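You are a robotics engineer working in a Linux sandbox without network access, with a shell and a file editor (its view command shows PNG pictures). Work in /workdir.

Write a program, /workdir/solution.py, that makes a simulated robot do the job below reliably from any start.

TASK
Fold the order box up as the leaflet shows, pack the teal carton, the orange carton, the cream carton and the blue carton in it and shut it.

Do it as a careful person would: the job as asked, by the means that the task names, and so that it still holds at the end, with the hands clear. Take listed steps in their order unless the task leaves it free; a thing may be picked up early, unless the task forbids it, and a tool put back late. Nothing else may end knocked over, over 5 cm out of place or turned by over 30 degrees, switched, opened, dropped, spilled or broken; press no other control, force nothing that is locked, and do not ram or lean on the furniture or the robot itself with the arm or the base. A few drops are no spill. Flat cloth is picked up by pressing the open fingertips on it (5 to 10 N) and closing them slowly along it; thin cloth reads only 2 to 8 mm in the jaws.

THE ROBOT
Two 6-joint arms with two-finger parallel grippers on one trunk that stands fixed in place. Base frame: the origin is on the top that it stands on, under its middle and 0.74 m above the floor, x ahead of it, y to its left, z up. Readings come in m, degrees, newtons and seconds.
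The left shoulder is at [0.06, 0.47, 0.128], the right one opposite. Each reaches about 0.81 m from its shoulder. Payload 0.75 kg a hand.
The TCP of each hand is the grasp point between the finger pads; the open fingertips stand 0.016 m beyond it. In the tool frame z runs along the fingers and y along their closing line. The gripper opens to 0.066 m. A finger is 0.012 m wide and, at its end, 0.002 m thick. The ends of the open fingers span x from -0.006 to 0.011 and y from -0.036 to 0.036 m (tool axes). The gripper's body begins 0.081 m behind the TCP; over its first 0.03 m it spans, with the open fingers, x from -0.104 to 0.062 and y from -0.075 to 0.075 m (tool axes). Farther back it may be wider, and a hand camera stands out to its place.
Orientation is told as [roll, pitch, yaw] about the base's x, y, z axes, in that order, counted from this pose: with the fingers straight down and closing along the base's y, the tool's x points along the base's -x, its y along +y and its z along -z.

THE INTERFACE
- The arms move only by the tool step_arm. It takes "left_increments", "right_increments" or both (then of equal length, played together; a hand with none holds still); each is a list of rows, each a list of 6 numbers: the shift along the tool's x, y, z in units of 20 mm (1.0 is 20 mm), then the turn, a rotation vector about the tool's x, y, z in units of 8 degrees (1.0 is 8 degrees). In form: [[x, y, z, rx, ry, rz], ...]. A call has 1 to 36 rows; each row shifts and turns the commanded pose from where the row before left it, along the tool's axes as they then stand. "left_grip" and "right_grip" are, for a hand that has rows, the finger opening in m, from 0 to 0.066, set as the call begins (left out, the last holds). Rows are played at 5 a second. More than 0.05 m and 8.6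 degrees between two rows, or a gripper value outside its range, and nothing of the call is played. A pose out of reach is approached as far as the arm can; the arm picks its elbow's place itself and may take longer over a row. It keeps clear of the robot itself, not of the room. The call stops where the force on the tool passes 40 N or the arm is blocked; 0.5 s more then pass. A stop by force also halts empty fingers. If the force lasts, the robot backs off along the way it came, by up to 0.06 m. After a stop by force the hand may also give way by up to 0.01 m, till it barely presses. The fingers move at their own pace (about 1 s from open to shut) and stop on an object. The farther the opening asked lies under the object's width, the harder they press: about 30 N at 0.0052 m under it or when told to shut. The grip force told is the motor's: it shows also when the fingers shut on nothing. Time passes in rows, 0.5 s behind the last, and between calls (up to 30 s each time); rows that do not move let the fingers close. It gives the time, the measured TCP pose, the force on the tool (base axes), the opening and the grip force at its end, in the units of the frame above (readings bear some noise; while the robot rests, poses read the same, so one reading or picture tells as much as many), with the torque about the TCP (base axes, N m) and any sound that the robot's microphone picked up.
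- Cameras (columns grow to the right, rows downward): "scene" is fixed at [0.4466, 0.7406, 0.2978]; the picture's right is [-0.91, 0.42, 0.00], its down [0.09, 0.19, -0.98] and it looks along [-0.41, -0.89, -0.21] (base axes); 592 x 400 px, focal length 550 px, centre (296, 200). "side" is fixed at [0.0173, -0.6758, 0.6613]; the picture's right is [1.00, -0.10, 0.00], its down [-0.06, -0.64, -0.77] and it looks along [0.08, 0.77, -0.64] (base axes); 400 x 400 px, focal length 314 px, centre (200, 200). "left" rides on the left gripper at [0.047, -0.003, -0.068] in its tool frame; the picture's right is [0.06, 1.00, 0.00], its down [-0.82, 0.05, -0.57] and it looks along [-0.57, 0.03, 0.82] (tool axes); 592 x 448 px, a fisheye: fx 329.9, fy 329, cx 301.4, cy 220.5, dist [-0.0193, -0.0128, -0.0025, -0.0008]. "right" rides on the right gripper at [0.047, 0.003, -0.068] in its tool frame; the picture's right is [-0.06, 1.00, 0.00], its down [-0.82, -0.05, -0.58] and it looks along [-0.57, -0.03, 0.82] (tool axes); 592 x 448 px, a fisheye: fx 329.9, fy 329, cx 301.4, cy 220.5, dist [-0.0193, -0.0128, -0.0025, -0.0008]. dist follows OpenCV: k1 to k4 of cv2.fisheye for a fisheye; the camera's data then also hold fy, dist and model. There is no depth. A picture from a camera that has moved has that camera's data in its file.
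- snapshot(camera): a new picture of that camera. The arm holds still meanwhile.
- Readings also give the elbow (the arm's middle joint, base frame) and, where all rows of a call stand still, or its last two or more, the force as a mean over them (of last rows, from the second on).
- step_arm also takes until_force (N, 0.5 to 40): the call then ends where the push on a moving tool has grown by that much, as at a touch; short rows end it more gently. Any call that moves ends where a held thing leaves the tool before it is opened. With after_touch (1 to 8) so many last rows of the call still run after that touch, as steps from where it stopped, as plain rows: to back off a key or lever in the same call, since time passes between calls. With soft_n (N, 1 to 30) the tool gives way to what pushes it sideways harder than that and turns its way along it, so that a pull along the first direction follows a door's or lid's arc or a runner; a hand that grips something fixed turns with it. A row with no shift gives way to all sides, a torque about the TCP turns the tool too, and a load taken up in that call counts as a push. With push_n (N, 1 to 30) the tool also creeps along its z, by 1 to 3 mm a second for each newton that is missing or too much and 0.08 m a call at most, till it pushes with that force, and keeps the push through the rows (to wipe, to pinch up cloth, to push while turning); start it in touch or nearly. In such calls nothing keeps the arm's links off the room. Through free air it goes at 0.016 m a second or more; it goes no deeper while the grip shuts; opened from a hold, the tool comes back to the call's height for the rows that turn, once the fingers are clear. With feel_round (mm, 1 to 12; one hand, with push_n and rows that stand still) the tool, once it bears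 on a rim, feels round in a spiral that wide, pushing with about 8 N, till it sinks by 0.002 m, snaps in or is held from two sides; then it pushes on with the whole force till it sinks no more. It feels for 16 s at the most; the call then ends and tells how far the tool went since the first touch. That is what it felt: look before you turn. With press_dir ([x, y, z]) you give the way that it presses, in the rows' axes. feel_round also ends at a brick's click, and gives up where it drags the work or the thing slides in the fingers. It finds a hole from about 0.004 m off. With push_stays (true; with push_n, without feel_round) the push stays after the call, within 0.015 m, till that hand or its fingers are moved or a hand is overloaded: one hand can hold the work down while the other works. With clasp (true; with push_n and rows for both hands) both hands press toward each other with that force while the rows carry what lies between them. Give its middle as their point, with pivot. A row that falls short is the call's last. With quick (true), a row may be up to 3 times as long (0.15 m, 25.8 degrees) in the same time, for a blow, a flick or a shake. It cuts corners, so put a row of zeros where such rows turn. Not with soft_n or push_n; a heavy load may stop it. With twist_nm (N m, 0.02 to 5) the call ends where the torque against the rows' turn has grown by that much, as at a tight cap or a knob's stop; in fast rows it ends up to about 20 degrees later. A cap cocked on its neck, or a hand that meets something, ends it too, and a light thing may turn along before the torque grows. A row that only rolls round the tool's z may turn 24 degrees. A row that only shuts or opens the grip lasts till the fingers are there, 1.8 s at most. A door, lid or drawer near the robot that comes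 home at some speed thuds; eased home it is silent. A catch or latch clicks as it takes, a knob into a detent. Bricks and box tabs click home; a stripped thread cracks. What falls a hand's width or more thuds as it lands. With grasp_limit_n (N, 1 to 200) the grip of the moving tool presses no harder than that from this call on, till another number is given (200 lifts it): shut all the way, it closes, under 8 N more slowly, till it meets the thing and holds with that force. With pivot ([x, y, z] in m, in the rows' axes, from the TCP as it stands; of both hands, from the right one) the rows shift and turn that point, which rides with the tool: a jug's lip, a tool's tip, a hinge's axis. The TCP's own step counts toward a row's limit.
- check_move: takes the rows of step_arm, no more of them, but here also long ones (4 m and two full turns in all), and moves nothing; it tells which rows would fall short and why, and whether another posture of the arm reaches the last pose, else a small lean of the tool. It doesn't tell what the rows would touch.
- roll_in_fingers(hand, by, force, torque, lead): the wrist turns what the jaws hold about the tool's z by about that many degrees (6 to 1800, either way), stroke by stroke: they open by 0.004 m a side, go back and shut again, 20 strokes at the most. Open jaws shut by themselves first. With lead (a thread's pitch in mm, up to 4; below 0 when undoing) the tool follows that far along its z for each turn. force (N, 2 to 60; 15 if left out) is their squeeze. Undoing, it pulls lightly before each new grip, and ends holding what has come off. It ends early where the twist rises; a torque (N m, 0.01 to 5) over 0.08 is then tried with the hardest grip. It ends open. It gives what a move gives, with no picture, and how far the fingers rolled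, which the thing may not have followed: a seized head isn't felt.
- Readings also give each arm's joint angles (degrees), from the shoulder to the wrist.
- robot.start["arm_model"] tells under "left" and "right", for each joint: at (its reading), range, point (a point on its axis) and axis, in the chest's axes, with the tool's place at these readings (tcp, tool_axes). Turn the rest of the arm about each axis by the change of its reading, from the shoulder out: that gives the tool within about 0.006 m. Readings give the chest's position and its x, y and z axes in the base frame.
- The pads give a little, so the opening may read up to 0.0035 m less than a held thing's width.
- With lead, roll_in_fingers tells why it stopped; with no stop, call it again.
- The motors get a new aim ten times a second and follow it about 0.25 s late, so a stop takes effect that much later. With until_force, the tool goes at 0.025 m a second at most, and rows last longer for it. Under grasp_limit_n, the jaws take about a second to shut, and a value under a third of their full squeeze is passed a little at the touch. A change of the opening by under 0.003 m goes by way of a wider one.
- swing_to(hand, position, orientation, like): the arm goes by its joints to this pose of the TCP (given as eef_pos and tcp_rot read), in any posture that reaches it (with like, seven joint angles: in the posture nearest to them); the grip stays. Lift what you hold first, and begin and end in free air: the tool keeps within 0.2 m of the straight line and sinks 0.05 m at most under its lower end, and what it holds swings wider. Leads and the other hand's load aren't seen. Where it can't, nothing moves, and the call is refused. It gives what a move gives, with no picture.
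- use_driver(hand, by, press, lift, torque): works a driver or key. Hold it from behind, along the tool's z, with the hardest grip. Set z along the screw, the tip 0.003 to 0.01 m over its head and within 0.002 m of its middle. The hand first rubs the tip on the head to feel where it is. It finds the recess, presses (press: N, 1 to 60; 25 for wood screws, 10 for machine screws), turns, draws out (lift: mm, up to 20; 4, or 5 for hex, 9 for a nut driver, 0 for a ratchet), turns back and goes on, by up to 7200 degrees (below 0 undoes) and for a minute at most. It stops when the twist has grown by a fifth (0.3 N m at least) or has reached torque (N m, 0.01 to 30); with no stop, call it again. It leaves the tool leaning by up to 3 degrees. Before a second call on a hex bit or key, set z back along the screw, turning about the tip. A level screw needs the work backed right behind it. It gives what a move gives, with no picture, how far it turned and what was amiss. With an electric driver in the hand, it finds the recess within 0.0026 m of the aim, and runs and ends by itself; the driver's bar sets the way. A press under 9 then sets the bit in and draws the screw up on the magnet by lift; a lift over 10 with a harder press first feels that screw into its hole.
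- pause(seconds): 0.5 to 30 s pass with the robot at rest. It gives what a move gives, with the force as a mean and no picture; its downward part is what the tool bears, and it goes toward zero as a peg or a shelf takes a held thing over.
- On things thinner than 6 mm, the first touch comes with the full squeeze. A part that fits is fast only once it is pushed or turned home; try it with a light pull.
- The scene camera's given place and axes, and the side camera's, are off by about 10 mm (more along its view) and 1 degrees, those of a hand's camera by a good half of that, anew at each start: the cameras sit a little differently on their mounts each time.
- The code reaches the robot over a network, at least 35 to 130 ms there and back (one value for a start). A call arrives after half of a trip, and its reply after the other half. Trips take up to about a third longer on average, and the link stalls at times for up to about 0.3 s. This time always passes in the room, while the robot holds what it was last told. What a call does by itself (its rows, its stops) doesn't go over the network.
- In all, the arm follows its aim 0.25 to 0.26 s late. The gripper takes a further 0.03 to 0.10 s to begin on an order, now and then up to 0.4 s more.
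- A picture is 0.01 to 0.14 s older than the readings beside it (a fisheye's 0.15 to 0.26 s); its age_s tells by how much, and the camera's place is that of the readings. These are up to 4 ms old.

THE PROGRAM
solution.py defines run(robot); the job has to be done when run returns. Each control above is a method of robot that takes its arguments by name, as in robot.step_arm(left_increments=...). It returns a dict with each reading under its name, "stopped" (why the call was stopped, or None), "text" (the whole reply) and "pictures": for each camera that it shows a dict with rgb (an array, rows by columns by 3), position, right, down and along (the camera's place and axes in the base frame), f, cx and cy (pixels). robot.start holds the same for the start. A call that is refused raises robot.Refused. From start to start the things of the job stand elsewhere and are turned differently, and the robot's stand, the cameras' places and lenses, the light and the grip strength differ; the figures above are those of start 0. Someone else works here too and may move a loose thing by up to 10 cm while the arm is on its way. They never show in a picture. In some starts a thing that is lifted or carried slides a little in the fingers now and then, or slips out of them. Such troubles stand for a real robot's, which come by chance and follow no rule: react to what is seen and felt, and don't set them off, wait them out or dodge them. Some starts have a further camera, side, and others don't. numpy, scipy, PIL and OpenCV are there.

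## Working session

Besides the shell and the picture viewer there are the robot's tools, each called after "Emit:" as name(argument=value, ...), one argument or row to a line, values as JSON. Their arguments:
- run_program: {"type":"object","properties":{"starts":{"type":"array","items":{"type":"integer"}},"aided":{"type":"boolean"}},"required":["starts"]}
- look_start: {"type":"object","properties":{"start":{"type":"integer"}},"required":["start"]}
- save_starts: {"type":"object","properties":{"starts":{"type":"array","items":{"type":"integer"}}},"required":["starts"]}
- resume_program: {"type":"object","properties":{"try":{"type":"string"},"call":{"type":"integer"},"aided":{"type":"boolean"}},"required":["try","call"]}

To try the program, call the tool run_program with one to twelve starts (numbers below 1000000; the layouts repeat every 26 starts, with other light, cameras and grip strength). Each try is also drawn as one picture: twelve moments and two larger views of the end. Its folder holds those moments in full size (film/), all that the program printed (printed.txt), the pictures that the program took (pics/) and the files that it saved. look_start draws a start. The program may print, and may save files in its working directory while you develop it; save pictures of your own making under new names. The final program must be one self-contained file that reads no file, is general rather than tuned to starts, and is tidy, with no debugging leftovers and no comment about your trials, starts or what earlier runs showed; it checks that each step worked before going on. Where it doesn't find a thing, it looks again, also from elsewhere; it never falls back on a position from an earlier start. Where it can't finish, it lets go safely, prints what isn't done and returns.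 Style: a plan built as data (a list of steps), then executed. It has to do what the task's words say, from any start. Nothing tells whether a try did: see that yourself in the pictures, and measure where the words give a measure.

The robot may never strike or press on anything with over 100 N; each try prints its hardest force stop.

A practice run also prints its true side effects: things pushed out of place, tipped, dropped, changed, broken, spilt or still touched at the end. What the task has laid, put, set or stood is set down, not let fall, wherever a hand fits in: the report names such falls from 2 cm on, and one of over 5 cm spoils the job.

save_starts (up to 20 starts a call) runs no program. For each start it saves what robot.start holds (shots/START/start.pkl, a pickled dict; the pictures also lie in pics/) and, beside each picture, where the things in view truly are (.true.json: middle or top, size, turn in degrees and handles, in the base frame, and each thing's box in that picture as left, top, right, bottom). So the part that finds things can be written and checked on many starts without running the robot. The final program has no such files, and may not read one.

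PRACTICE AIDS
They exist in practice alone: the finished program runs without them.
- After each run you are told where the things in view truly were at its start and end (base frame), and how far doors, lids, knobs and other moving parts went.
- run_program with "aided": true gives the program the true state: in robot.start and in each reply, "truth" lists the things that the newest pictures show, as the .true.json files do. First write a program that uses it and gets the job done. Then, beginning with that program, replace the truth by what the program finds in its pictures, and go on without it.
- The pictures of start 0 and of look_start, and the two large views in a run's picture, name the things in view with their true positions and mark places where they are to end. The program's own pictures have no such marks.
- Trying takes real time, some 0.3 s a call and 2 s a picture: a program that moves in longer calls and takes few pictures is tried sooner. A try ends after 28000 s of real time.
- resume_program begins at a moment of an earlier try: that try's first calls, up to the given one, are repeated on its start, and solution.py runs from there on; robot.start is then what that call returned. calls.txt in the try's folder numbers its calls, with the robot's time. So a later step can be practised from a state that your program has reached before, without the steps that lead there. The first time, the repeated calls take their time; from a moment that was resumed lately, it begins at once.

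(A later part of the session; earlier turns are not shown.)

Emit:
run_program(
  starts=[0,1,2,4,6,7],
  aided=true,
)

```text
start 0: the program ran to its end; ended at 880 s after 517 calls; force stops 0; side effects: none; picture: runs/057_start0/film.png
truly, at the start (base frame, m): order box middle [0.152, -0.13, 0.002], turned 92.0 degrees; teal carton middle [0.178, 0.16, 0.014], turned 96.0 degrees; order box inside top [0.15, -0.13, 0.003], turned 92.0 degrees; orange carton middle [0.174, 0.24, 0.013], turned 90.0 degrees; cream carton middle [0.085, 0.155, 0.013], turned 90.0 degrees; blue carton middle [0.081, 0.235, 0.014], turned 96.0 degrees; order box right front ear middle [0.245, -0.005, 0.002], turned to -0.0 degrees (shut 90.0, open 0.0); order box inner wall middle [0.302, -0.124, 0.002], turned to -0.0 degrees (shut 90.0, open 0.0); order box wall top middle [0.275, -0.125, 0.002], turned to -0.0 degrees (shut 90.0, open 0.0); order box front wall middle [0.248, -0.126, 0.002], turned to -0.0 degrees (shut 90.0, open 0.0); order box right side middle [0.147, -0.009, 0.002], turned to 0.0 degrees (shut 90.0, open 0.0); order box left front ear middle [0.254, -0.246, 0.002], turned to -0.0 degrees (shut 90.0, open 0.0); picking tray middle [0.128, 0.198, 0.006], turned 93.0 degrees; order box right back ear middle [0.052, -0.013, 0.002], turned to 0.0 degrees (shut 90.0, open 0.0); order box left side middle [0.157, -0.25, 0.002], turned to 0.0 degrees (shut 90.0, open 0.0); order box back wall middle [0.056, -0.134, 0.002], turned to -0.0 degrees (shut 90.0, open 0.0)
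truly, at the end (base frame, m): order box middle [0.217, -0.039, 0.002], turned -150.0 degrees; teal carton middle [0.237, -0.001, 0.013], turned 118.0 degrees; order box inside top [0.218, -0.04, 0.003], turned -150.0 degrees; orange carton middle [0.173, -0.035, 0.012], turned -60.0 degrees; cream carton middle [0.204, -0.093, 0.012], turned 119.0 degrees; blue carton middle [0.268, -0.055, 0.013], turned 119.0 degrees; picking tray middle [0.128, 0.197, 0.006], turned 93.0 degrees; order box right back ear middle [0.191, -0.133, 0.026], turned to 89.4 degrees (shut 90.0, open 0.0); order box back wall middle [0.253, -0.101, 0.026], turned to 87.8 degrees (shut 90.0, open 0.0); order box right lid wing middle [0.141, -0.087, 0.03], turned to 95.5 degrees (shut 90.0, open 0.0); order box left back ear middle [0.312, -0.063, 0.026], turned to 89.4 degrees (shut 90.0, open 0.0); order box right side middle [0.133, -0.087, 0.026], turned to 89.4 degrees (shut 90.0, open 0.0); order box left front ear middle [0.242, 0.054, 0.026], turned to 89.6 degrees (shut 90.0, open 0.0); order box lid middle [0.22, -0.044, 0.048], turned to 93.6 degrees (shut 90.0, open 0.0); order box wall top middle [0.183, 0.021, 0.051], turned to 73.1 degrees (shut 90.0, open 0.0); order box front wall middle [0.181, 0.024, 0.026], turned to 89.7 degrees (shut 90.0, open 0.0)
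truly, parts that move: order box right front ear turns from 90 (shut) to 0 (open) degrees: -0 at the start, -48.6 to 151.2 on the way, 89.6 at the end; order box inner wall turns from 90 (shut) to 0 (open) degrees: -0 at the start, -0 to 134.3 on the way, 105.6 at the end; order box wall top turns from 90 (shut) to 0 (open) degrees: -0 at the start, -0 to 81.9 on the way, 73.1 at the end; order box front wall turns from 90 (shut) to 0 (open) degrees: -0 at the start, -0.1 to 90.7 on the way, 89.7 at the end; order box right side turns from 90 (shut) to 0 (open) degrees: 0 at the start, 0 to 151.7 on the way, 89.4 at the end; order box left front ear turns from 90 (shut) to 0 (open) degrees: -0 at the start, -53.8 to 159.4 on the way, 89.6 at the end; order box right back ear turns from 90 (shut) to 0 (open) degrees: 0 at the start, -48.5 to 152.4 on the way, 89.4 at the end; order box left side turns from 90 (shut) to 0 (open) degrees: 0 at the start, 0 to 153.2 on the way, 89.5 at the end
rs=89? lfe=90 rbe=86? ls=90? bw=90 lbe=86? llw=95 l=63 lf=85 rlw=96
496 tuck l at[  2 -61  56] e[ 1.9  2.2 -0. ] F[-1 -9  0] w0.0 g24.1 | r at[ 0 -5 92] e[-0.4  3.5 -3.2] F[6 7 3] w0.0 g22.8 box [0.216, -0.039, 0.002] -151.0 t0 rfe=90 iw=106 wt=73 fw=90 rs=89? lfe=90 rbe=86? ls=90? bw=90 lbe=86? llw=95 l=62 lf=104 rlw=96
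497 tuck l at[  1 -61  55] e[ 0.9  3.  -1. ] F[-2 -6 -1] w0.0 g23.0 | r at[-1 -8 74] e[-1.2  7.2 -5.4] F[-1  5  7] w0.0 g22.4 box [0.217, -0.039, 0.002] -150.0 t0 rfe=90 iw=106 wt=73 fw=90 rs=89? lfe=90 rbe=86? ls=90? bw=87 lbe=86? llw=95 l=79 lf=102 rlw=96
498 push -0.2 l at[  1 -61  55] e[ 0.9  3.  -1. ] F[-1 -7  0] w0.0 g23.6 | r at[-2 -8 72] e[-1.5  7.2 -5.6] F[-1  4  8] w0.0 g22.4 box [0.217, -0.039, 0.002] -150.0 t0 rfe=90 iw=106 wt=73 fw=90 rs=89? lfe=90 rbe=86? ls=90? bw=86 lbe=86? llw=95 l=81 lf=101 rlw=96
499 out l at[   1 -102   59] e[ 0.6  2.1 -1.1] F[ 5 12 -1] w0.0 g23.0 | r at[  0 -11  67] e[-0.   5.5 -5.3] F[0 3 5] w0.0 g22.7 box [0.217, -0.039, 0.002] -150.0 t0 rfe=90 iw=106 wt=73 fw=90 rs=89? lfe=90 rbe=86? ls=90? bw=87 lbe=86? llw=94 l=84 lf=93 rlw=96
500 push l at[   0 -103   59] e[ 0.2  1.2 -1.1] F[ 5 11 -1] w0.0 g23.5 | r at[  0 -15  59] e[ 0.1  3.6 -4.2] F[-2  0  5] w0.0 g22.8 box [0.217, -0.039, 0.002] -150.0 t0 rfe=90 iw=106 wt=73 fw=90 rs=89? lfe=90 rbe=86? ls=90? bw=90 lbe=86? llw=94 l=87 lf=92 rlw=96
501 push 0.9 l at[   0 -103   59] e[ 0.3  1.2 -0.7] F[ 4 10 -2] w0.0 g23.3 | r at[  0 -15  55] e[ 0.   3.3 -5.3] F[-2  0  6] w0.0 g22.5 box [0.217, -0.039, 0.002] -150.0 t0 rfe=90 iw=106 wt=73 fw=90 rs=89? lfe=90 rbe=86? ls=90? bw=90 lbe=86? llw=94 l=90 lf=90 rlw=96
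502 push 0.0 l at[   1 -103   60] e[ 0.6  1.  -0.6] F[ 4 10 -2] w0.0 g23.3 | r at[  0 -15  54] e[ 0.1  3.5 -4.7] F[-1  1  5] w0.0 g22.6 box [0.217, -0.039, 0.002] -150.0 t0 rfe=90 iw=106 wt=73 fw=90 rs=89? lfe=90 rbe=86? ls=90? bw=90 lbe=86? llw=94 l=91 lf=89 rlw=96
503 push -1.5 l at[   0 -103   59] e[ 0.5  0.6 -0.9] F[ 4 10 -2] w0.0 g23.5 | r at[  0 -15  53] e[-0.1  3.2 -4.7] F[-2  1  5] w0.0 g22.3 box [0.217, -0.039, 0.002] -150.0 t0 rfe=90 iw=106 wt=73 fw=90 rs=89? lfe=90 rbe=86? ls=90? bw=89 lbe=86? llw=94 l=92 lf=88 rlw=96
## 508 t=864 cpu=105 shut the lid box [0.217, -0.039, 0.002] -150.0 t0 rfe=90 iw=106 wt=73 fw=90 rs=89? lfe=90 rbe=89 ls=90? bw=88 lbe=89 llw=94? l=94 lf=86 rlw=96?
STATE 508
## 517 t=879 cpu=105 END box [0.217, -0.039, 0.002] -150.0 t0 rfe=90? iw=106? wt=73 fw=90 rs=89 lfe=90 rbe=89 ls=90? bw=88 lbe=89 llw=94? l=94 lf=86? rlw=96

start 1: the program ran to its end; ended at 839 s after 514 calls; force stops 0; side effects: none; picture: runs/057_start1/film.png
truly, at the start (base frame, m): order box middle [0.17, -0.095, 0.002], turned 110.0 degrees; teal carton middle [0.181, 0.156, 0.014], turned 94.0 degrees; order box inside top [0.169, -0.096, 0.003], turned 110.0 degrees; orange carton middle [0.18, 0.236, 0.013], turned 88.0 degrees; cream carton middle [0.088, 0.155, 0.013], turned 88.0 degrees; blue carton middle [0.087, 0.235, 0.014], turned 94.0 degrees; order box left front ear middle [0.303, -0.174, 0.002], turned to -0.0 degrees (shut 90.0, open 0.0); order box left side middle [0.212, -0.208, 0.002], turned to 0.0 degrees (shut 90.0, open 0.0); picking tray middle [0.133, 0.196, 0.006], turned 91.0 degrees; order box left back ear middle [0.122, -0.241, 0.002], turned to 0.0 degrees (shut 90.0, open 0.0)
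truly, at the end (base frame, m): order box middle [0.218, -0.041, 0.002], turned -150.0 degrees; teal carton middle [0.236, -0.002, 0.013], turned 119.0 degrees; order box inside top [0.219, -0.043, 0.003], turned -150.0 degrees; orange carton middle [0.176, -0.041, 0.012], turned -61.0 degrees; cream carton middle [0.205, -0.094, 0.012], turned 120.0 degrees; blue carton middle [0.269, -0.057, 0.013], turned 120.0 degrees; picking tray middle [0.133, 0.196, 0.006], turned 91.0 degrees; order box right back ear middle [0.191, -0.135, 0.025], turned to 89.4 degrees (shut 90.0, open 0.0); order box back wall middle [0.254, -0.104, 0.026], turned to 87.4 degrees (shut 90.0, open 0.0); order box right lid wing middle [0.141, -0.09, 0.031], turned to 95.2 degrees (shut 90.0, open 0.0); order box left back ear middle [0.312, -0.066, 0.026], turned to 89.4 degrees (shut 90.0, open 0.0); order box right side middle [0.134, -0.089, 0.026], turned to 90.2 degrees (shut 90.0, open 0.0); order box lid middle [0.221, -0.047, 0.049], turned to 92.8 degrees (shut 90.0, open 0.0); order box left front ear middle [0.243, 0.052, 0.026], turned to 89.6 degrees (shut 90.0, open 0.0); order box wall top middle [0.184, 0.018, 0.05], turned to 77.6 degrees (shut 90.0, open 0.0); order box front wall middle [0.182, 0.021, 0.026], turned to 89.5 degrees (shut 90.0, open 0.0)
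truly, parts that move: order box left front ear turns from 90 (shut) to 0 (open) degrees: -0 at the start, -40.1 to 159.3 on the way, 89.6 at the end; order box left side turns from 90 (shut) to 0 (open) degrees: 0 at the start, 0 to 149.5 on the way, 89.7 at the end; order box left back ear turns from 90 (shut) to 0 (open) degrees: 0 at the start, -40 to 154 on the way, 89.4 at the end; order box back wall turns from 90 (shut) to 0 (open) degrees: -0 at the start, -1.2 to 90.5 on the way, 87.4 at the end; order box left lid wing turns from 90 (shut) to 0 (open) degrees: 0 at the start, 0 to 154.4 on the way, 90.8 at the end; order box front wall turns from 90 (shut) to 0 (open) degrees: -0 at the start, -0.1 to 90.7 on the way, 89.5 at the end; order box right front ear turns from 90 (shut) to 0 (open) degrees: -0 at the start, -69.9 to 156.8 on the way, 89.6 at the end; order box wall top turns from 90 (shut) to 0 (open) degrees: -0 at the start, -0 to 83.8 on the way, 77.6 at the end
ls=90? lbe=86? bw=90 llw=91 fw=90 rfe=90 wt=78 l=56 rs=90? iw=101 lf=61 rlw=95 rbe=86?
493 ready l at[   0 -115   65] e[ 0.  -1.7 -0.8] F[ 0 -3  4] w0.0 g25.5 | r at[-1  1 99] e[-0.6  2.8 -3.1] F[6 3 1] w0.0 g26.0 box [0.218, -0.041, 0.002] -150.0 t0 lfe=90 ls=90? lbe=86? bw=90 llw=91 fw=90 rfe=90 wt=78 l=56 rs=90? iw=101 lf=61 rlw=95 rbe=86?
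494 ready l at[   0 -115   65] e[-0.2 -1.8 -1.8] F[1 0 1] w0.0 g26.0 | r at[ 0 -5 89] e[-0.5  3.4 -5.3] F[4 5 1] w0.0 g25.7 box [0.218, -0.041, 0.002] -150.0 t0 lfe=90 ls=90? lbe=86? bw=90 llw=91 fw=90 rfe=90 wt=78 l=64 rs=90? iw=101 lf=61 rlw=95 rbe=86?
495 tuck l at[  1 -80  59] e[ 1.  -3.8 -2.3] F[ -4 -16  -3] w0.0 g26.3 | r at[-1 -5 89] e[-0.6  3.2 -5.7] F[4 5 3] w0.0 g26.7 box [0.218, -0.041, 0.002] -150.0 t0 lfe=90 ls=90? lbe=86? bw=90 llw=91 fw=90 rfe=90 wt=78 l=64 rs=90? iw=101 lf=80 rlw=95 rbe=86?
496 tuck l at[  1 -65  54] e[ 1.  -1.4 -3.2] F[ -5 -13  -2] w0.0 g26.0 | r at[-1 -5 89] e[-0.7  3.2 -5.6] F[2 4 3] w0.0 g26.2 box [0.218, -0.041, 0.002] -150.0 t0 lfe=90 ls=90? lbe=86? bw=90 llw=91 fw=90 rfe=90 wt=78 l=64 rs=90? iw=101 lf=103 rlw=95 rbe=86?
497 tuck l at[  0 -64  55] e[ 0.3  0.  -2.3] F[ -3 -10  -2] w0.0 g25.9 | r at[-1 -8 71] e[-0.7  6.9 -8.6] F[-3  2  6] w0.0 g25.9 box [0.218, -0.041, 0.002] -150.0 t0 lfe=90 ls=90? lbe=86? bw=86 llw=91 fw=90 rfe=90 wt=78 l=82 rs=90? iw=101 lf=99 rlw=95 rbe=86?
498 out l at[  -1 -104   61] e[-0.9  0.   0.6] F[ 5 10 -2] w0.0 g26.1 | r at[  0 -12  66] e[-0.3  5.2 -6.3] F[-1  2  6] w0.0 g25.3 box [0.218, -0.041, 0.002] -150.0 t0 lfe=90 ls=90? lbe=86? bw=89 llw=91 fw=90 rfe=90 wt=78 l=83 rs=90? iw=101 lf=94 rlw=95 rbe=86?
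499 push l at[  -1 -104   61] e[-0.7 -0.6  0.3] F[ 4 11 -2] w0.0 g26.1 | r at[  0 -14  57] e[-0.3  4.4 -6.1] F[-1  0  6] w0.0 g26.2 box [0.218, -0.041, 0.002] -150.0 t0 lfe=90 ls=90? lbe=86? bw=90 llw=91 fw=90 rfe=90 wt=78 l=88 rs=90? iw=101 lf=92 rlw=95 rbe=86?
500 push -0.1 l at[  -1 -104   61] e[-0.7 -0.7  0.4] F[ 4  9 -3] w0.0 g25.4 | r at[  0 -14  54] e[-0.3  4.3 -6.2] F[-2  1  6] w0.0 g25.9 box [0.218, -0.041, 0.002] -150.0 t0 lfe=90 ls=90? lbe=86? bw=90 llw=91 fw=90 rfe=90 wt=78 l=90 rs=90? iw=101 lf=90 rlw=95 rbe=86?
## 505 t=824 cpu=101 shut the lid box [0.218, -0.041, 0.002] -150.0 t0 lfe=90 ls=90? lbe=89 bw=87 llw=91? fw=90 rfe=90 wt=78 l=93 rs=90? iw=101 lf=87 rlw=95? rbe=89
STATE 505
## 514 t=838 cpu=101 END box [0.218, -0.041, 0.002] -150.0 t0 lfe=90 ls=90? lbe=89 bw=87 llw=91? fw=90 rfe=90? wt=78 l=93 rs=90 iw=101? lf=87? rlw=95 rbe=89

start 2: the program ran to its end; ended at 771 s after 462 calls; force stops 0; side effects: none; picture: runs/057_start2/film.png
truly, at the start (base frame, m): order box middle [0.154, 0.023, 0.002], turned -84.0 degrees; teal carton middle [0.082, -0.196, 0.014], turned -92.0 degrees; order box inside top [0.156, 0.023, 0.003], turned -84.0 degrees; orange carton middle [0.075, -0.276, 0.013], turned -98.0 degrees; cream carton middle [0.175, -0.204, 0.013], turned -98.0 degrees; blue carton middle [0.168, -0.284, 0.014], turned -92.0 degrees; order box left lid wing middle [0.33, 0.153, 0.002], turned to 0.0 degrees (shut 90.0, open 0.0); picking tray middle [0.126, -0.24, 0.006], turned -95.0 degrees; order box left back ear middle [0.236, 0.153, 0.002], turned to 0.0 degrees (shut 90.0, open 0.0); order box right lid wing middle [0.355, -0.066, 0.002], turned to 0.0 degrees (shut 90.0, open 0.0); order box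 right back ear middle [0.262, -0.087, 0.002], turned to 0.0 degrees (shut 90.0, open 0.0)
truly, at the end (base frame, m): order box middle [0.341, -0.099, 0.002], turned 20.0 degrees; teal carton middle [0.316, -0.135, 0.013], turned -70.0 degrees; order box inside top [0.341, -0.098, 0.003], turned 20.0 degrees; orange carton middle [0.384, -0.107, 0.012], turned -70.0 degrees; cream carton middle [0.362, -0.049, 0.012], turned 111.0 degrees; blue carton middle [0.294, -0.077, 0.013], turned -70.0 degrees; order box left front ear middle [0.302, -0.187, 0.026], turned to 89.6 degrees (shut 90.0, open 0.0); order box wall top middle [0.365, -0.164, 0.05], turned to 80.2 degrees (shut 90.0, open 0.0); picking tray middle [0.126, -0.24, 0.006], turned -95.0 degrees; order box front wall middle [0.366, -0.167, 0.026], turned to 89.5 degrees (shut 90.0, open 0.0); order box inner wall middle [0.364, -0.16, 0.027], turned to 98.8 degrees (shut 90.0, open 0.0); order box lid flap middle [0.362, -0.156, 0.029], turned to 86.7 degrees (shut 90.0, open 0.0); order box left side middle [0.251, -0.133, 0.026], turned to 89.6 degrees (shut 90.0, open 0.0); order box left lid wing middle [0.254, -0.127, 0.031], turned to 92.4 degrees (shut 90.0, open 0.0); order box lid middle [0.339, -0.093, 0.049], turned to 92.9 degrees (shut 90.0, open 0.0); order box right front ear middle [0.428, -0.14, 0.026], turned to 89.6 degrees (shut 90.0, open 0.0)
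truly, parts that move: order box left lid wing turns from 90 (shut) to 0 (open) degrees: 0 at the start, 0 to 157.8 on the way, 92.4 at the end; order box left back ear turns from 90 (shut) to 0 (open) degrees: 0 at the start, -65.1 to 155.8 on the way, 89.4 at the end; order box right lid wing turns from 90 (shut) to 0 (open) degrees: 0 at the start, 0 to 157.8 on the way, 92.2 at the end; order box right back ear turns from 90 (shut) to 0 (open) degrees: 0 at the start, -40.4 to 157.7 on the way, 89.4 at the end; order box left side turns from 90 (shut) to 0 (open) degrees: 0 at the start, 0 to 156.6 on the way, 89.6 at the end; order box right side turns from 90 (shut) to 0 (open) degrees: 0 at the start, 0 to 149.6 on the way, 89.2 at the end; order box left front ear turns from 90 (shut) to 0 (open) degrees: -0 at the start, -65.1 to 159.6 on the way, 89.6 at the end; order box right front ear turns from 90 (shut) to 0 (open) degrees: -0 at the start, -40.4 to 153.6 on the way, 89.6 at the end
 -0.099, 0.002] 20.0 t0 llw=93 lbe=88? rlw=93 rbe=89? ls=90? rs=89? lfe=90 rfe=90 bw=90 l=63 lf=63 fw=90 wt=80 iw=99
441 tuck l at[ 1 -4 90] e[ 1.4  4.5 -7.6] F[-2 15  1] w0.0 g15.1 | r at[ -1 -79  58] e[-1.  -2.5 -0.5] F[-9 -8 -1] w0.0 g16.1 box [0.341, -0.099, 0.002] 20.0 t0 llw=93 lbe=88? rlw=93 rbe=89? ls=90? rs=89? lfe=90 rfe=90 bw=90 l=63 lf=80 fw=90 wt=80 iw=99
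442 tuck l at[ 1 -4 91] e[ 1.2  4.4 -6.2] F[-4 18  2] w0.0 g15.8 | r at[ -1 -63  53] e[-0.7  0.7 -1.3] F[ 1 -3  2] w0.0 g15.8 box [0.342, -0.1, 0.002] 20.0 t0 llw=93 lbe=88? rlw=93 rbe=89? ls=90? rs=89? lfe=90 rfe=90 bw=90 l=62 lf=105 fw=90 wt=80 iw=99
443 tuck l at[ 1 -9 74] e[ 1.3  5.9 -7. ] F[-1 13  5] w0.0 g16.2 | r at[ -1 -63  53] e[-0.7  0.4 -1.5] F[ 1 -3  3] w0.0 g15.5 box [0.342, -0.1, 0.002] 20.0 t0 llw=93 lbe=88? rlw=93 rbe=89? ls=90? rs=89? lfe=90 rfe=90 bw=88 l=76 lf=105 fw=90 wt=80 iw=99
444 push -1.7 l at[  1 -10  69] e[ 1.3  5.5 -8.7] F[-2 12  7] w0.0 g15.4 | r at[ -1 -63  53] e[-0.7  0.4 -1.5] F[ 1 -3  4] w0.0 g15.9 box [0.342, -0.1, 0.002] 20.0 t0 llw=93? lbe=88? rlw=93 rbe=89? ls=90? rs=89 lfe=90 rfe=90 bw=87 l=80 lf=102 fw=89 wt=80 iw=99
445 out l at[  1 -13  64] e[ 1.2  4.  -9. ] F[-2 16  2] w0.0 g15.6 | r at[   0 -102   59] e[0.3 1.3 0.4] F[11  3 -1] w0.0 g15.4 box [0.341, -0.099, 0.002] 20.0 t0 llw=93? lbe=88? rlw=93 rbe=89? ls=90? rs=89 lfe=90 rfe=90 bw=87 l=84 lf=93 fw=90 wt=80 iw=99
446 push l at[  1 -15  56] e[ 0.9  3.8 -7.9] F[ 0 -2  6] w0.0 g15.4 | r at[   0 -102   59] e[0.2 1.2 0.5] F[10  4 -2] w0.0 g16.0 box [0.341, -0.099, 0.002] 20.0 t0 llw=93? lbe=88? rlw=92 rbe=89? ls=90? rs=89 lfe=90 rfe=90 bw=87 l=89 lf=90 fw=90 wt=80 iw=99
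447 push 0.7 l at[  1 -15  53] e[ 1.   3.8 -8.1] F[ 1 -3  6] w0.0 g15.8 | r at[   0 -102   59] e[0.2 1.2 0.5] F[ 9  3 -3] w0.0 g16.2 box [0.341, -0.099, 0.002] 20.0 t0 llw=93? lbe=88? rlw=92 rbe=89? ls=90? rs=89 lfe=90 rfe=90 bw=87 l=91 lf=88 fw=90 wt=80 iw=99
448 push -0.7 l at[  1 -15  52] e[ 1.1  3.7 -8. ] F[ 0 -3  6] w0.0 g15.5 | r at[   0 -103   60] e[0.2 1.1 0.9] F[ 9  3 -2] w0.0 g15.8 box [0.341, -0.099, 0.002] 20.0 t0 llw=93? lbe=88? rlw=92 rbe=89? ls=90? rs=89 lfe=90 rfe=90 bw=87 l=92 lf=88 fw=90 wt=80 iw=99
## 453 t=757 cpu=152 shut the lid box [0.341, -0.099, 0.002] 20.0 t0 llw=93? lbe=89 rlw=92? rbe=89 ls=90? rs=89? lfe=90 rfe=90 bw=87 l=93 lf=87 fw=90 wt=80 iw=99
STATE 453
## 462 t=771 cpu=152 END box [0.341, -0.099, 0.002] 20.0 t0 llw=92 lbe=89? rlw=92? rbe=89? ls=90 rs=89? lfe=90 rfe=90 bw=87? l=93 lf=87 fw=90 wt=80 iw=99

start 4: the program ran to its end; ended at 1007 s after 612 calls; force stops 1, the hardest at 40 N; side effects: none; picture: runs/057_start4/film.png
truly, at the start (base frame, m): order box middle [0.14, -0.13, 0.002], turned 87.0 degrees; teal carton middle [0.179, 0.179, 0.014], turned 95.0 degrees; order box inside top [0.138, -0.129, 0.003], turned 87.0 degrees; orange carton middle [0.176, 0.258, 0.013], turned 89.0 degrees; cream carton middle [0.086, 0.175, 0.013], turned 89.0 degrees; blue carton middle [0.083, 0.255, 0.014], turned 95.0 degrees; order box left front ear middle [0.231, -0.255, 0.002], turned to -0.0 degrees (shut 90.0, open 0.0); order box left side middle [0.133, -0.25, 0.002], turned to 0.0 degrees (shut 90.0, open 0.0); order box inner wall middle [0.29, -0.138, 0.002], turned to 0.0 degrees (shut 90.0, open 0.0); order box wall top middle [0.263, -0.136, 0.002], turned to -0.0 degrees (shut 90.0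, open 0.0); order box front wall middle [0.236, -0.135, 0.002], turned to -0.0 degrees (shut 90.0, open 0.0); picking tray middle [0.13, 0.217, 0.006], turned 92.0 degrees
truly, at the end (base frame, m): order box middle [0.206, -0.079, 0.002], turned -160.0 degrees; teal carton middle [0.234, -0.045, 0.013], turned 109.0 degrees; order box inside top [0.206, -0.08, 0.003], turned -160.0 degrees; orange carton middle [0.163, -0.068, 0.012], turned -71.0 degrees; cream carton middle [0.185, -0.131, 0.012], turned 109.0 degrees; blue carton middle [0.254, -0.104, 0.013], turned 110.0 degrees; picking tray middle [0.13, 0.217, 0.006], turned 92.0 degrees; order box back wall middle [0.23, -0.147, 0.026], turned to 87.5 degrees (shut 90.0, open 0.0); order box right back ear middle [0.163, -0.167, 0.026], turned to 89.4 degrees (shut 90.0, open 0.0); order box left back ear middle [0.295, -0.12, 0.026], turned to 89.6 degrees (shut 90.0, open 0.0); order box lid middle [0.208, -0.085, 0.047], turned to 94.4 degrees (shut 90.0, open 0.0); order box right lid wing middle [0.122, -0.114, 0.029], turned to 92.8 degrees (shut 90.0, open 0.0); order box right side middle [0.115, -0.111, 0.026], turned to 89.5 degrees (shut 90.0, open 0.0); order box left lid wing middle [0.293, -0.052, 0.029], turned to 92.4 degrees (shut 90.0, open 0.0); order box left side middle [0.297, -0.046, 0.026], turned to 89.5 degrees (shut 90.0, open 0.0); order box wall top middle [0.183, -0.014, 0.05], turned to 78.3 degrees (shut 90.0, open 0.0)
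truly, parts that move: order box left front ear turns from 90 (shut) to 0 (open) degrees: -0 at the start, -42.7 to 158.6 on the way, 89.6 at the end; order box left side turns from 90 (shut) to 0 (open) degrees: 0 at the start, 0 to 150.2 on the way, 89.5 at the end; order box inner wall turns from 90 (shut) to 0 (open) degrees: 0 at the start, 0 to 121.8 on the way, 100.6 at the end; order box wall top turns from 90 (shut) to 0 (open) degrees: -0 at the start, -3.7 to 85.1 on the way, 78.3 at the end; order box front wall turns from 90 (shut) to 0 (open) degrees: -0 at the start, -0.2 to 91.7 on the way, 89.5 at the end; order box left back ear turns from 90 (shut) to 0 (open) degrees: 0 at the start, -42.6 to 146.4 on the way, 89.6 at the end; order box back wall turns from 90 (shut) to 0 (open) degrees: -0 at the start, -2.2 to 90.5 on the way, 87.5 at the end; order box right front ear turns from 90 (shut) to 0 (open) degrees: -0 at the start, -50.8 to 153.6 on the way, 89.6 at the end
85? bw=90 rfe=90 rs=89? rbe=86? llw=93 l=63 lf=85 rlw=93
591 tuck l at[ -1 -61  57] e[-1.   0.3 -0.6] F[  3 -14   1] w0.0 g18.3 | r at[ 1 -6 91] e[ 0.9  2.6 -3.3] F[6 6 2] w0.0 g18.2 box [0.203, -0.078, 0.002] -159.0 t0 lfe=90 ls=89? iw=101 wt=78 fw=90 lbe=85? bw=90 rfe=90 rs=89? rbe=86? llw=93 l=62 lf=104 rlw=93
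592 tuck l at[ -3 -61  54] e[-2.8  0.1 -3.5] F[  2 -12  -1] w0.0 g18.9 | r at[-2 -9 74] e[-2.   6.  -5.1] F[5 7 4] w0.0 g18.8 box [0.206, -0.078, 0.002] -160.0 t0 lfe=90 ls=89? iw=101 wt=78 fw=90 lbe=85? bw=88 rfe=90 rs=89? rbe=86? llw=93 l=78 lf=96 rlw=93
593 push -0.8 l at[ -3 -60  54] e[-2.7  1.  -3.1] F[  1 -11  -1] w0.0 g18.8 | r at[ -2 -10  71] e[-1.7  4.8 -5.9] F[-1  2  5] w0.0 g19.0 box [0.206, -0.079, 0.002] -160.0 t0 lfe=90 ls=89? iw=101 wt=78 fw=90 lbe=85? bw=86 rfe=90 rs=89? rbe=86? llw=92 l=82 lf=92 rlw=93
594 out l at[   1 -101   61] e[ 1.2  0.3 -0.6] F[-2 12 -2] w0.0 g19.0 | r at[ -2 -12  68] e[-1.7  4.5 -4.3] F[-2  1  5] w0.0 g18.7 box [0.206, -0.079, 0.002] -160.0 t0 lfe=90 ls=89? iw=101 wt=78 fw=90 lbe=85? bw=87 rfe=90 rs=89? rbe=86? llw=92 l=84 lf=92 rlw=93
595 push l at[   1 -101   61] e[ 1.1  0.3 -0.2] F[ 0 10 -3] w0.0 g18.9 | r at[ -1 -14  59] e[-1.2  4.2 -4.4] F[-3  1  6] w0.0 g19.2 box [0.206, -0.079, 0.002] -160.0 t0 lfe=90 ls=89? iw=101 wt=78 fw=90 lbe=85? bw=87 rfe=90 rs=89? rbe=86? llw=92 l=90 lf=89 rlw=93
596 push 2.2 l at[   1 -101   61] e[ 1.1 -0.1 -0.5] F[-1 10 -2] w0.0 g18.8 | r at[ -1 -15  57] e[-1.   3.9 -3.4] F[-3  0  6] w0.0 g18.6 box [0.206, -0.079, 0.002] -160.0 t0 lfe=90 ls=89? iw=101 wt=78 fw=90 lbe=85? bw=87 rfe=90 rs=89? rbe=86? llw=92 l=91 lf=88 rlw=93
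597 push 1.1 l at[   1 -101   61] e[ 1.1 -0.2 -0.5] F[-1  9 -3] w0.0 g18.7 | r at[ -1 -15  56] e[-0.6  3.9 -2.2] F[-3  0  6] w0.0 g18.8 box [0.206, -0.079, 0.002] -160.0 t0 lfe=90 ls=89? iw=101 wt=78 fw=90 lbe=85? bw=87 rfe=90 rs=89? rbe=86? llw=92 l=92 lf=87 rlw=93
598 push -1.3 l at[   1 -102   61] e[ 1.1 -0.2 -0.3] F[-1  9 -2] w0.0 g18.8 | r at[  0 -15  53] e[-0.5  3.5 -3.2] F[-2  0  6] w0.0 g19.1 box [0.206, -0.079, 0.002] -160.0 t0 lfe=90 ls=89? iw=101 wt=78 fw=90 lbe=85? bw=88 rfe=90 rs=89? rbe=86? llw=92 l=94 lf=86 rlw=93
## 603 t=990 cpu=120 shut the lid box [0.206, -0.079, 0.002] -160.0 t0 lfe=90 ls=89? iw=101 wt=78 fw=90 lbe=90 bw=88 rfe=90 rs=89? rbe=89 llw=92? l=94 lf=85 rlw=93?
STATE 603
## 612 t=1006 cpu=120 END box [0.206, -0.079, 0.002] -160.0 t0 lfe=90? ls=90 iw=101? wt=78 fw=90? lbe=90 bw=88 rfe=90? rs=90 rbe=89 llw=92 l=94 lf=85? rlw=93

start 6: the program ran to its end; ended at 816 s after 518 calls; force stops 0; side effects: none; picture: runs/057_start6/film.png
truly, at the start (base frame, m): order box middle [0.188, 0.041, 0.002], turned -106.0 degrees; teal carton middle [0.083, -0.164, 0.014], turned -94.0 degrees; order box inside top [0.19, 0.04, 0.003], turned -106.0 degrees; orange carton middle [0.074, -0.243, 0.013], turned -100.0 degrees; cream carton middle [0.175, -0.174, 0.013], turned -100.0 degrees; blue carton middle [0.166, -0.254, 0.014], turned -94.0 degrees; order box left back ear middle [0.313, 0.13, 0.002], turned to 0.0 degrees (shut 90.0, open 0.0); picking tray middle [0.126, -0.209, 0.006], turned -97.0 degrees; order box left side middle [0.222, 0.157, 0.002], turned to 0.0 degrees (shut 90.0, open 0.0); order box left lid wing middle [0.401, 0.094, 0.002], turned to 0.0 degrees (shut 90.0, open 0.0); order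 box right lid wing middle [0.34, -0.117, 0.002], turned to 0.0 degrees (shut 90.0, open 0.0); order box left front ear middle [0.128, 0.184, 0.002], turned to -0.0 degrees (shut 90.0, open 0.0); order box right back ear middle [0.246, -0.101, 0.002], turned to 0.0 degrees (shut 90.0, open 0.0)
truly, at the end (base frame, m): order box middle [0.357, -0.058, 0.002], turned 21.0 degrees; teal carton middle [0.33, -0.094, 0.013], turned -68.0 degrees; order box inside top [0.356, -0.056, 0.003], turned 21.0 degrees; orange carton middle [0.4, -0.068, 0.012], turned 112.0 degrees; cream carton middle [0.378, -0.007, 0.012], turned 111.0 degrees; blue carton middle [0.309, -0.037, 0.013], turned 111.0 degrees; picking tray middle [0.129, -0.215, 0.006], turned -100.0 degrees; order box left front ear middle [0.319, -0.146, 0.025], turned to 89.6 degrees (shut 90.0, open 0.0); order box wall top middle [0.381, -0.122, 0.05], turned to 79.7 degrees (shut 90.0, open 0.0); order box front wall middle [0.382, -0.125, 0.026], turned to 89.5 degrees (shut 90.0, open 0.0); order box inner wall middle [0.38, -0.118, 0.027], turned to 99.3 degrees (shut 90.0, open 0.0); order box lid flap middle [0.378, -0.114, 0.028], turned to 86.2 degrees (shut 90.0, open 0.0); order box left side middle [0.267, -0.092, 0.026], turned to 90.4 degrees (shut 90.0, open 0.0); order box left lid wing middle [0.271, -0.086, 0.03], turned to 95.6 degrees (shut 90.0, open 0.0); order box lid middle [0.354, -0.051, 0.048], turned to 93.5 degrees (shut 90.0, open 0.0); order box right front ear middle [0.444, -0.097, 0.025], turned to 89.6 degrees (shut 90.0, open 0.0)
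truly, parts that move: order box left back ear turns from 90 (shut) to 0 (open) degrees: 0 at the start, -36.3 to 153.6 on the way, 89.4 at the end; order box left side turns from 90 (shut) to 0 (open) degrees: 0 at the start, 0 to 148.6 on the way, 90.4 at the end; order box left lid wing turns from 90 (shut) to 0 (open) degrees: 0 at the start, 0 to 163.6 on the way, 95.6 at the end; order box right lid wing turns from 90 (shut) to 0 (open) degrees: 0 at the start, 0 to 159.9 on the way, 93.4 at the end; order box left front ear turns from 90 (shut) to 0 (open) degrees: -0 at the start, -36.4 to 159.4 on the way, 89.6 at the end; order box right back ear turns from 90 (shut) to 0 (open) degrees: 0 at the start, -58.4 to 153.1 on the way, 89.4 at the end; order box right side turns from 90 (shut) to 0 (open) degrees: 0 at the start, 0 to 154.6 on the way, 90.5 at the end; order box front wall turns from 90 (shut) to 0 (open) degrees: -0 at the start, -0.2 to 90.9 on the way, 89.5 at the end
21.0 t0 lbe=87? ls=90? llw=96 rlw=94 lfe=90 rbe=87? rs=90? fw=90 wt=80 iw=99 bw=90 rfe=90 l=57 lf=62
497 ready l at[ 0 -4 89] e[ 0.3  4.3 -7.9] F[-3 13  0] w0.0 g20.0 | r at[   0 -115   64] e[-0.4 -1.8 -2.3] F[2 0 2] w0.0 g19.0 box [0.356, -0.057, 0.002] 21.0 t0 lbe=87? ls=90? llw=96 rlw=94 lfe=90 rbe=87? rs=90? fw=90 wt=80 iw=99 bw=90 rfe=90 l=63 lf=62
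498 tuck l at[ 0 -5 90] e[ 0.3  3.9 -7.5] F[-2 13  3] w0.0 g19.7 | r at[  0 -80  59] e[ 0.  -4.  -1.6] F[-9 -8 -2] w0.0 g19.1 box [0.356, -0.057, 0.002] 21.0 t0 lbe=87? ls=90? llw=96 rlw=94 lfe=90 rbe=87? rs=90? fw=90 wt=80 iw=99 bw=90 rfe=90 l=63 lf=77
499 tuck l at[ 0 -5 90] e[ 0.2  3.7 -7. ] F[-1 12  3] w0.0 g19.4 | r at[  0 -65  54] e[-0.2 -1.8 -2.2] F[ 1 -3  2] w0.0 g19.3 box [0.357, -0.057, 0.002] 21.0 t0 lbe=87? ls=90? llw=96 rlw=94 lfe=90 rbe=87? rs=90? fw=90 wt=80 iw=99 bw=90 rfe=90 l=63 lf=100
500 tuck l at[  0 -10  69] e[  0.2   5.4 -12.6] F[-3 13  2] w0.0 g19.7 | r at[ -2 -62  53] e[-1.5  1.2 -3.1] F[-2 -3  0] w0.0 g19.3 box [0.357, -0.058, 0.002] 21.0 t0 lbe=87? ls=90? llw=96 rlw=94 lfe=90 rbe=87? rs=90? fw=90 wt=80 iw=99 bw=86 rfe=90 l=82 lf=101
501 out l at[  0 -14  67] e[ 0.4  3.  -6.9] F[-2 13  3] w0.0 g19.1 | r at[   0 -103   60] e[-0.1  0.4  0.1] F[12  4 -1] w0.0 g18.7 box [0.357, -0.058, 0.002] 21.0 t0 lbe=87? ls=90? llw=96 rlw=94 lfe=90 rbe=87? rs=90? fw=90 wt=80 iw=99 bw=87 rfe=90 l=83 lf=93
502 push l at[  0 -16  59] e[ 0.3  2.1 -5.3] F[ 1 -1  5] w0.0 g19.7 | r at[   0 -103   60] e[-0.2  0.4  0.2] F[12  4 -1] w0.0 g19.3 box [0.357, -0.058, 0.002] 21.0 t0 lbe=87? ls=90? llw=96 rlw=94 lfe=90 rbe=87? rs=90? fw=90 wt=80 iw=99 bw=87 rfe=90 l=88 lf=90
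503 push 2.5 l at[  0 -16  55] e[ 0.1  2.2 -6.5] F[ 1 -3  6] w0.0 g19.6 | r at[   0 -103   60] e[-0.5  0.2 -0. ] F[11  4 -2] w0.0 g19.0 box [0.357, -0.058, 0.002] 21.0 t0 lbe=87? ls=90? llw=96 rlw=94 lfe=90 rbe=87? rs=90? fw=90 wt=80 iw=99 bw=87 rfe=90 l=91 lf=89
504 push -0.6 l at[  0 -16  52] e[ 0.2  2.4 -7.1] F[ 1 -4  6] w0.0 g19.3 | r at[   0 -104   60] e[-0.5  0.  -0.1] F[10  3 -1] w0.0 g19.3 box [0.357, -0.058, 0.002] 21.0 t0 lbe=87? ls=90? llw=96 rlw=93 lfe=90 rbe=87? rs=90? fw=90 wt=80 iw=99 bw=87 rfe=90 l=92 lf=87
## 509 t=800 cpu=155 shut the lid box [0.357, -0.058, 0.002] 21.0 t0 lbe=89 ls=90? llw=96? rlw=93? lfe=90 rbe=89 rs=90? fw=90 wt=80 iw=99 bw=87 rfe=90 l=94 lf=86
STATE 509
## 518 t=815 cpu=156 END box [0.357, -0.058, 0.002] 21.0 t0 lbe=89? ls=90 llw=96 rlw=93? lfe=90 rbe=89? rs=90? fw=90 wt=80 iw=99 bw=87? rfe=90 l=94 lf=86

start 7: the program ran to its end; ended at 620 s after 380 calls; force stops 3, the hardest at 49 N; side effects: order tray was pushed out of place; picture: runs/057_start7/film.png
truly, at the start (base frame, m): order box middle [0.135, 0.042, 0.002], turned -90.0 degrees; teal carton middle [0.071, -0.202, 0.014], turned -93.0 degrees; order box inside top [0.136, 0.042, 0.003], turned -90.0 degrees; orange carton middle [0.062, -0.281, 0.013], turned -99.0 degrees; cream carton middle [0.163, -0.212, 0.013], turned -99.0 degrees; blue carton middle [0.154, -0.292, 0.014], turned -93.0 degrees; picking tray middle [0.114, -0.247, 0.006], turned -96.0 degrees; order box leaflet middle [0.588, 0.142, 0.133], turned -80.0 degrees; order box left lid wing middle [0.325, 0.151, 0.002], turned to 0.0 degrees (shut 90.0, open 0.0); order box left back ear middle [0.231, 0.162, 0.002], turned to 0.0 degrees (shut 90.0, open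 0.0); order box right lid wing middle [0.323, -0.07, 0.002], turned to 0.0 degrees (shut 90.0, open 0.0)
truly, at the end (base frame, m): order box middle [0.295, -0.073, 0.002], turned 0.0 degrees; teal carton middle [-0.03, -0.239, 0.014], turned -65.0 degrees; order box inside top [0.295, -0.071, 0.003], turned 0.0 degrees; orange carton middle [0.0, -0.313, 0.013], turned -71.0 degrees; cream carton middle [0.056, -0.204, 0.013], turned -71.0 degrees; blue carton middle [0.086, -0.278, 0.014], turned -64.0 degrees; order box wall top middle [0.295, -0.182, 0.037], turned to 33.7 degrees (shut 90.0, open 0.0); order box inner wall middle [0.295, -0.162, 0.051], turned to 75.7 degrees (shut 90.0, open 0.0); order box lid flap middle [0.296, 0.199, 0.002], turned to 0.2 degrees (shut 90.0, open 0.0); order box front wall middle [0.295, -0.163, 0.017], turned to 41.2 degrees (shut 90.0, open 0.0); order box left front ear middle [0.228, -0.142, 0.025], turned to 88.9 degrees (shut 90.0, open 0.0); order box right front ear middle [0.362, -0.142, 0.025], turned to 88.0 degrees (shut 90.0, open 0.0); picking tray middle [0.029, -0.258, 0.006], turned -67.0 degrees; order box lid middle [0.296, 0.113, 0.002], turned to -0.0 degrees (shut 90.0, open 0.0); order box left lid wing middle [0.186, 0.117, 0.002], turned to 0.2 degrees (shut 90.0, open 0.0); order box right lid wing middle [0.406, 0.116, 0.002], turned to 0.2 degrees (shut 90.0, open 0.0)
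truly, parts that move: order box left lid wing turns from 90 (shut) to 0 (open) degrees: 0 at the start, 0 to 0.2 on the way, 0.2 at the end; order box left back ear turns from 90 (shut) to 0 (open) degrees: 0 at the start, -63.2 to 159.4 on the way, 87 at the end; order box right lid wing turns from 90 (shut) to 0 (open) degrees: 0 at the start, 0 to 0.2 on the way, 0.2 at the end; order box left side turns from 90 (shut) to 0 (open) degrees: 0 at the start, 0 to 156 on the way, 90.6 at the end; order box left front ear turns from 90 (shut) to 0 (open) degrees: -0 at the start, -63.3 to 159.9 on the way, 88.9 at the end; order box right back ear turns from 90 (shut) to 0 (open) degrees: 0 at the start, -61 to 156.7 on the way, 85.9 at the end; order box right side turns from 90 (shut) to 0 (open) degrees: 0 at the start, 0 to 155.3 on the way, 90.9 at the end; order box back wall turns from 90 (shut) to 0 (open) degrees: -0 at the start, -1.1 to 0.2 on the way, -0.2 at the end
 lfe=87 rbe=86 rs=90? rfe=87 fw=41 wt=30 iw=71
   shift [253.  39.] 18 -> [ 320. -100.] 50 7
   use room 20 r c0 [-96   0  28] z[-0.  0. -1.] x[0. 1. 0.] q5 56
   use room 20 r c3 [-70 -68  25] z[ 0.3  0.  -1. ] x[-1.   0.  -0.3] q5 37 || l c3 [ 0 88  3] z[-0.  -0.5 -0.9] x[-0.  -0.9  0.5] q5 35
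  !! 296 ['stopped in row 6 (right hand): the force on the tool passed its limit at 43 N (the readings are from after the stop); the commanded pose is now the measured one']
crease the back wall: a move was cut short: stopped in row 6 (right hand): the force on the tool passed its limit at 43 N (the readings are from after the stop); the commanded pose is now the measured one
## 304 t=527 cpu=136 crease the back wall box [0.322, -0.097, 0.002] 51.0 t0 lbe=87 ls=91 lfe=88 rbe=86 rs=91? rfe=88? fw=41 wt=34 iw=76
   shift [ 321. -102.] 50 -> [200. -80.] -10 7
   use room 20 r c1 [-96   0  28] z[-0.   0.3 -1. ] x[-0.  -1.  -0.3] q5 39
   use room 16 r c2 [-70 -68  25] z[ 0.  0. -1.] x[ 1. -0.  0.] q5 54 || l c1 [ 0 88  3] z[-0.1 -0.2 -1. ] x[-0.5 -0.8  0.3] q5 55
  !! 327 ['stopped in row 6 (right hand): the force on the tool passed its limit at 48 N (the readings are from after the stop); the commanded pose is now the measured one']
crease the back wall: a move was cut short: stopped in row 6 (right hand): the force on the tool passed its limit at 48 N (the readings are from after the stop); the commanded pose is now the measured one
## 335 t=564 cpu=137 crease the back wall box [0.202, -0.078, 0.002] -9.0 t0 lbe=87 ls=90 lfe=90 rbe=86 rs=91 rfe=88? fw=41 wt=34 iw=76
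   shift [201. -81.] -10 -> [300. -80.] 0 5
   use room 20 r c0 [96  0 28] z[ 0.  0. -1.] x[ 0. -1. -0.] q5 63
   use room 20 r c3 [-70 -68  25] z[ 0.3  0.  -1. ] x[ 1.  -0.   0.3] q5 50 || l c1 [ 0 88  3] z[-0.2 -0.1 -1. ] x[-0.8 -0.5  0.3] q5 71
  !! 359 ['stopped in row 6 (right hand): the force on the tool passed its limit at 49 N (the readings are from after the stop); the commanded pose is now the measured one']
crease the back wall: a move was cut short: stopped in row 6 (right hand): the force on the tool passed its limit at 49 N (the readings are from after the stop); the commanded pose is now the measured one
## 367 t=604 cpu=139 crease the back wall box [0.295, -0.073, 0.002] 0.0 t0 lbe=87 ls=91 lfe=89 rbe=86 rs=91 rfe=88? fw=41 wt=34 iw=76
STATE 367
GAVE UP it does not work
## 377 t=620 cpu=139 END box [0.295, -0.073, 0.002] 0.0 t0 lbe=87? ls=91? lfe=89 rbe=86? rs=91? rfe=88 fw=41 wt=34 iw=76
```

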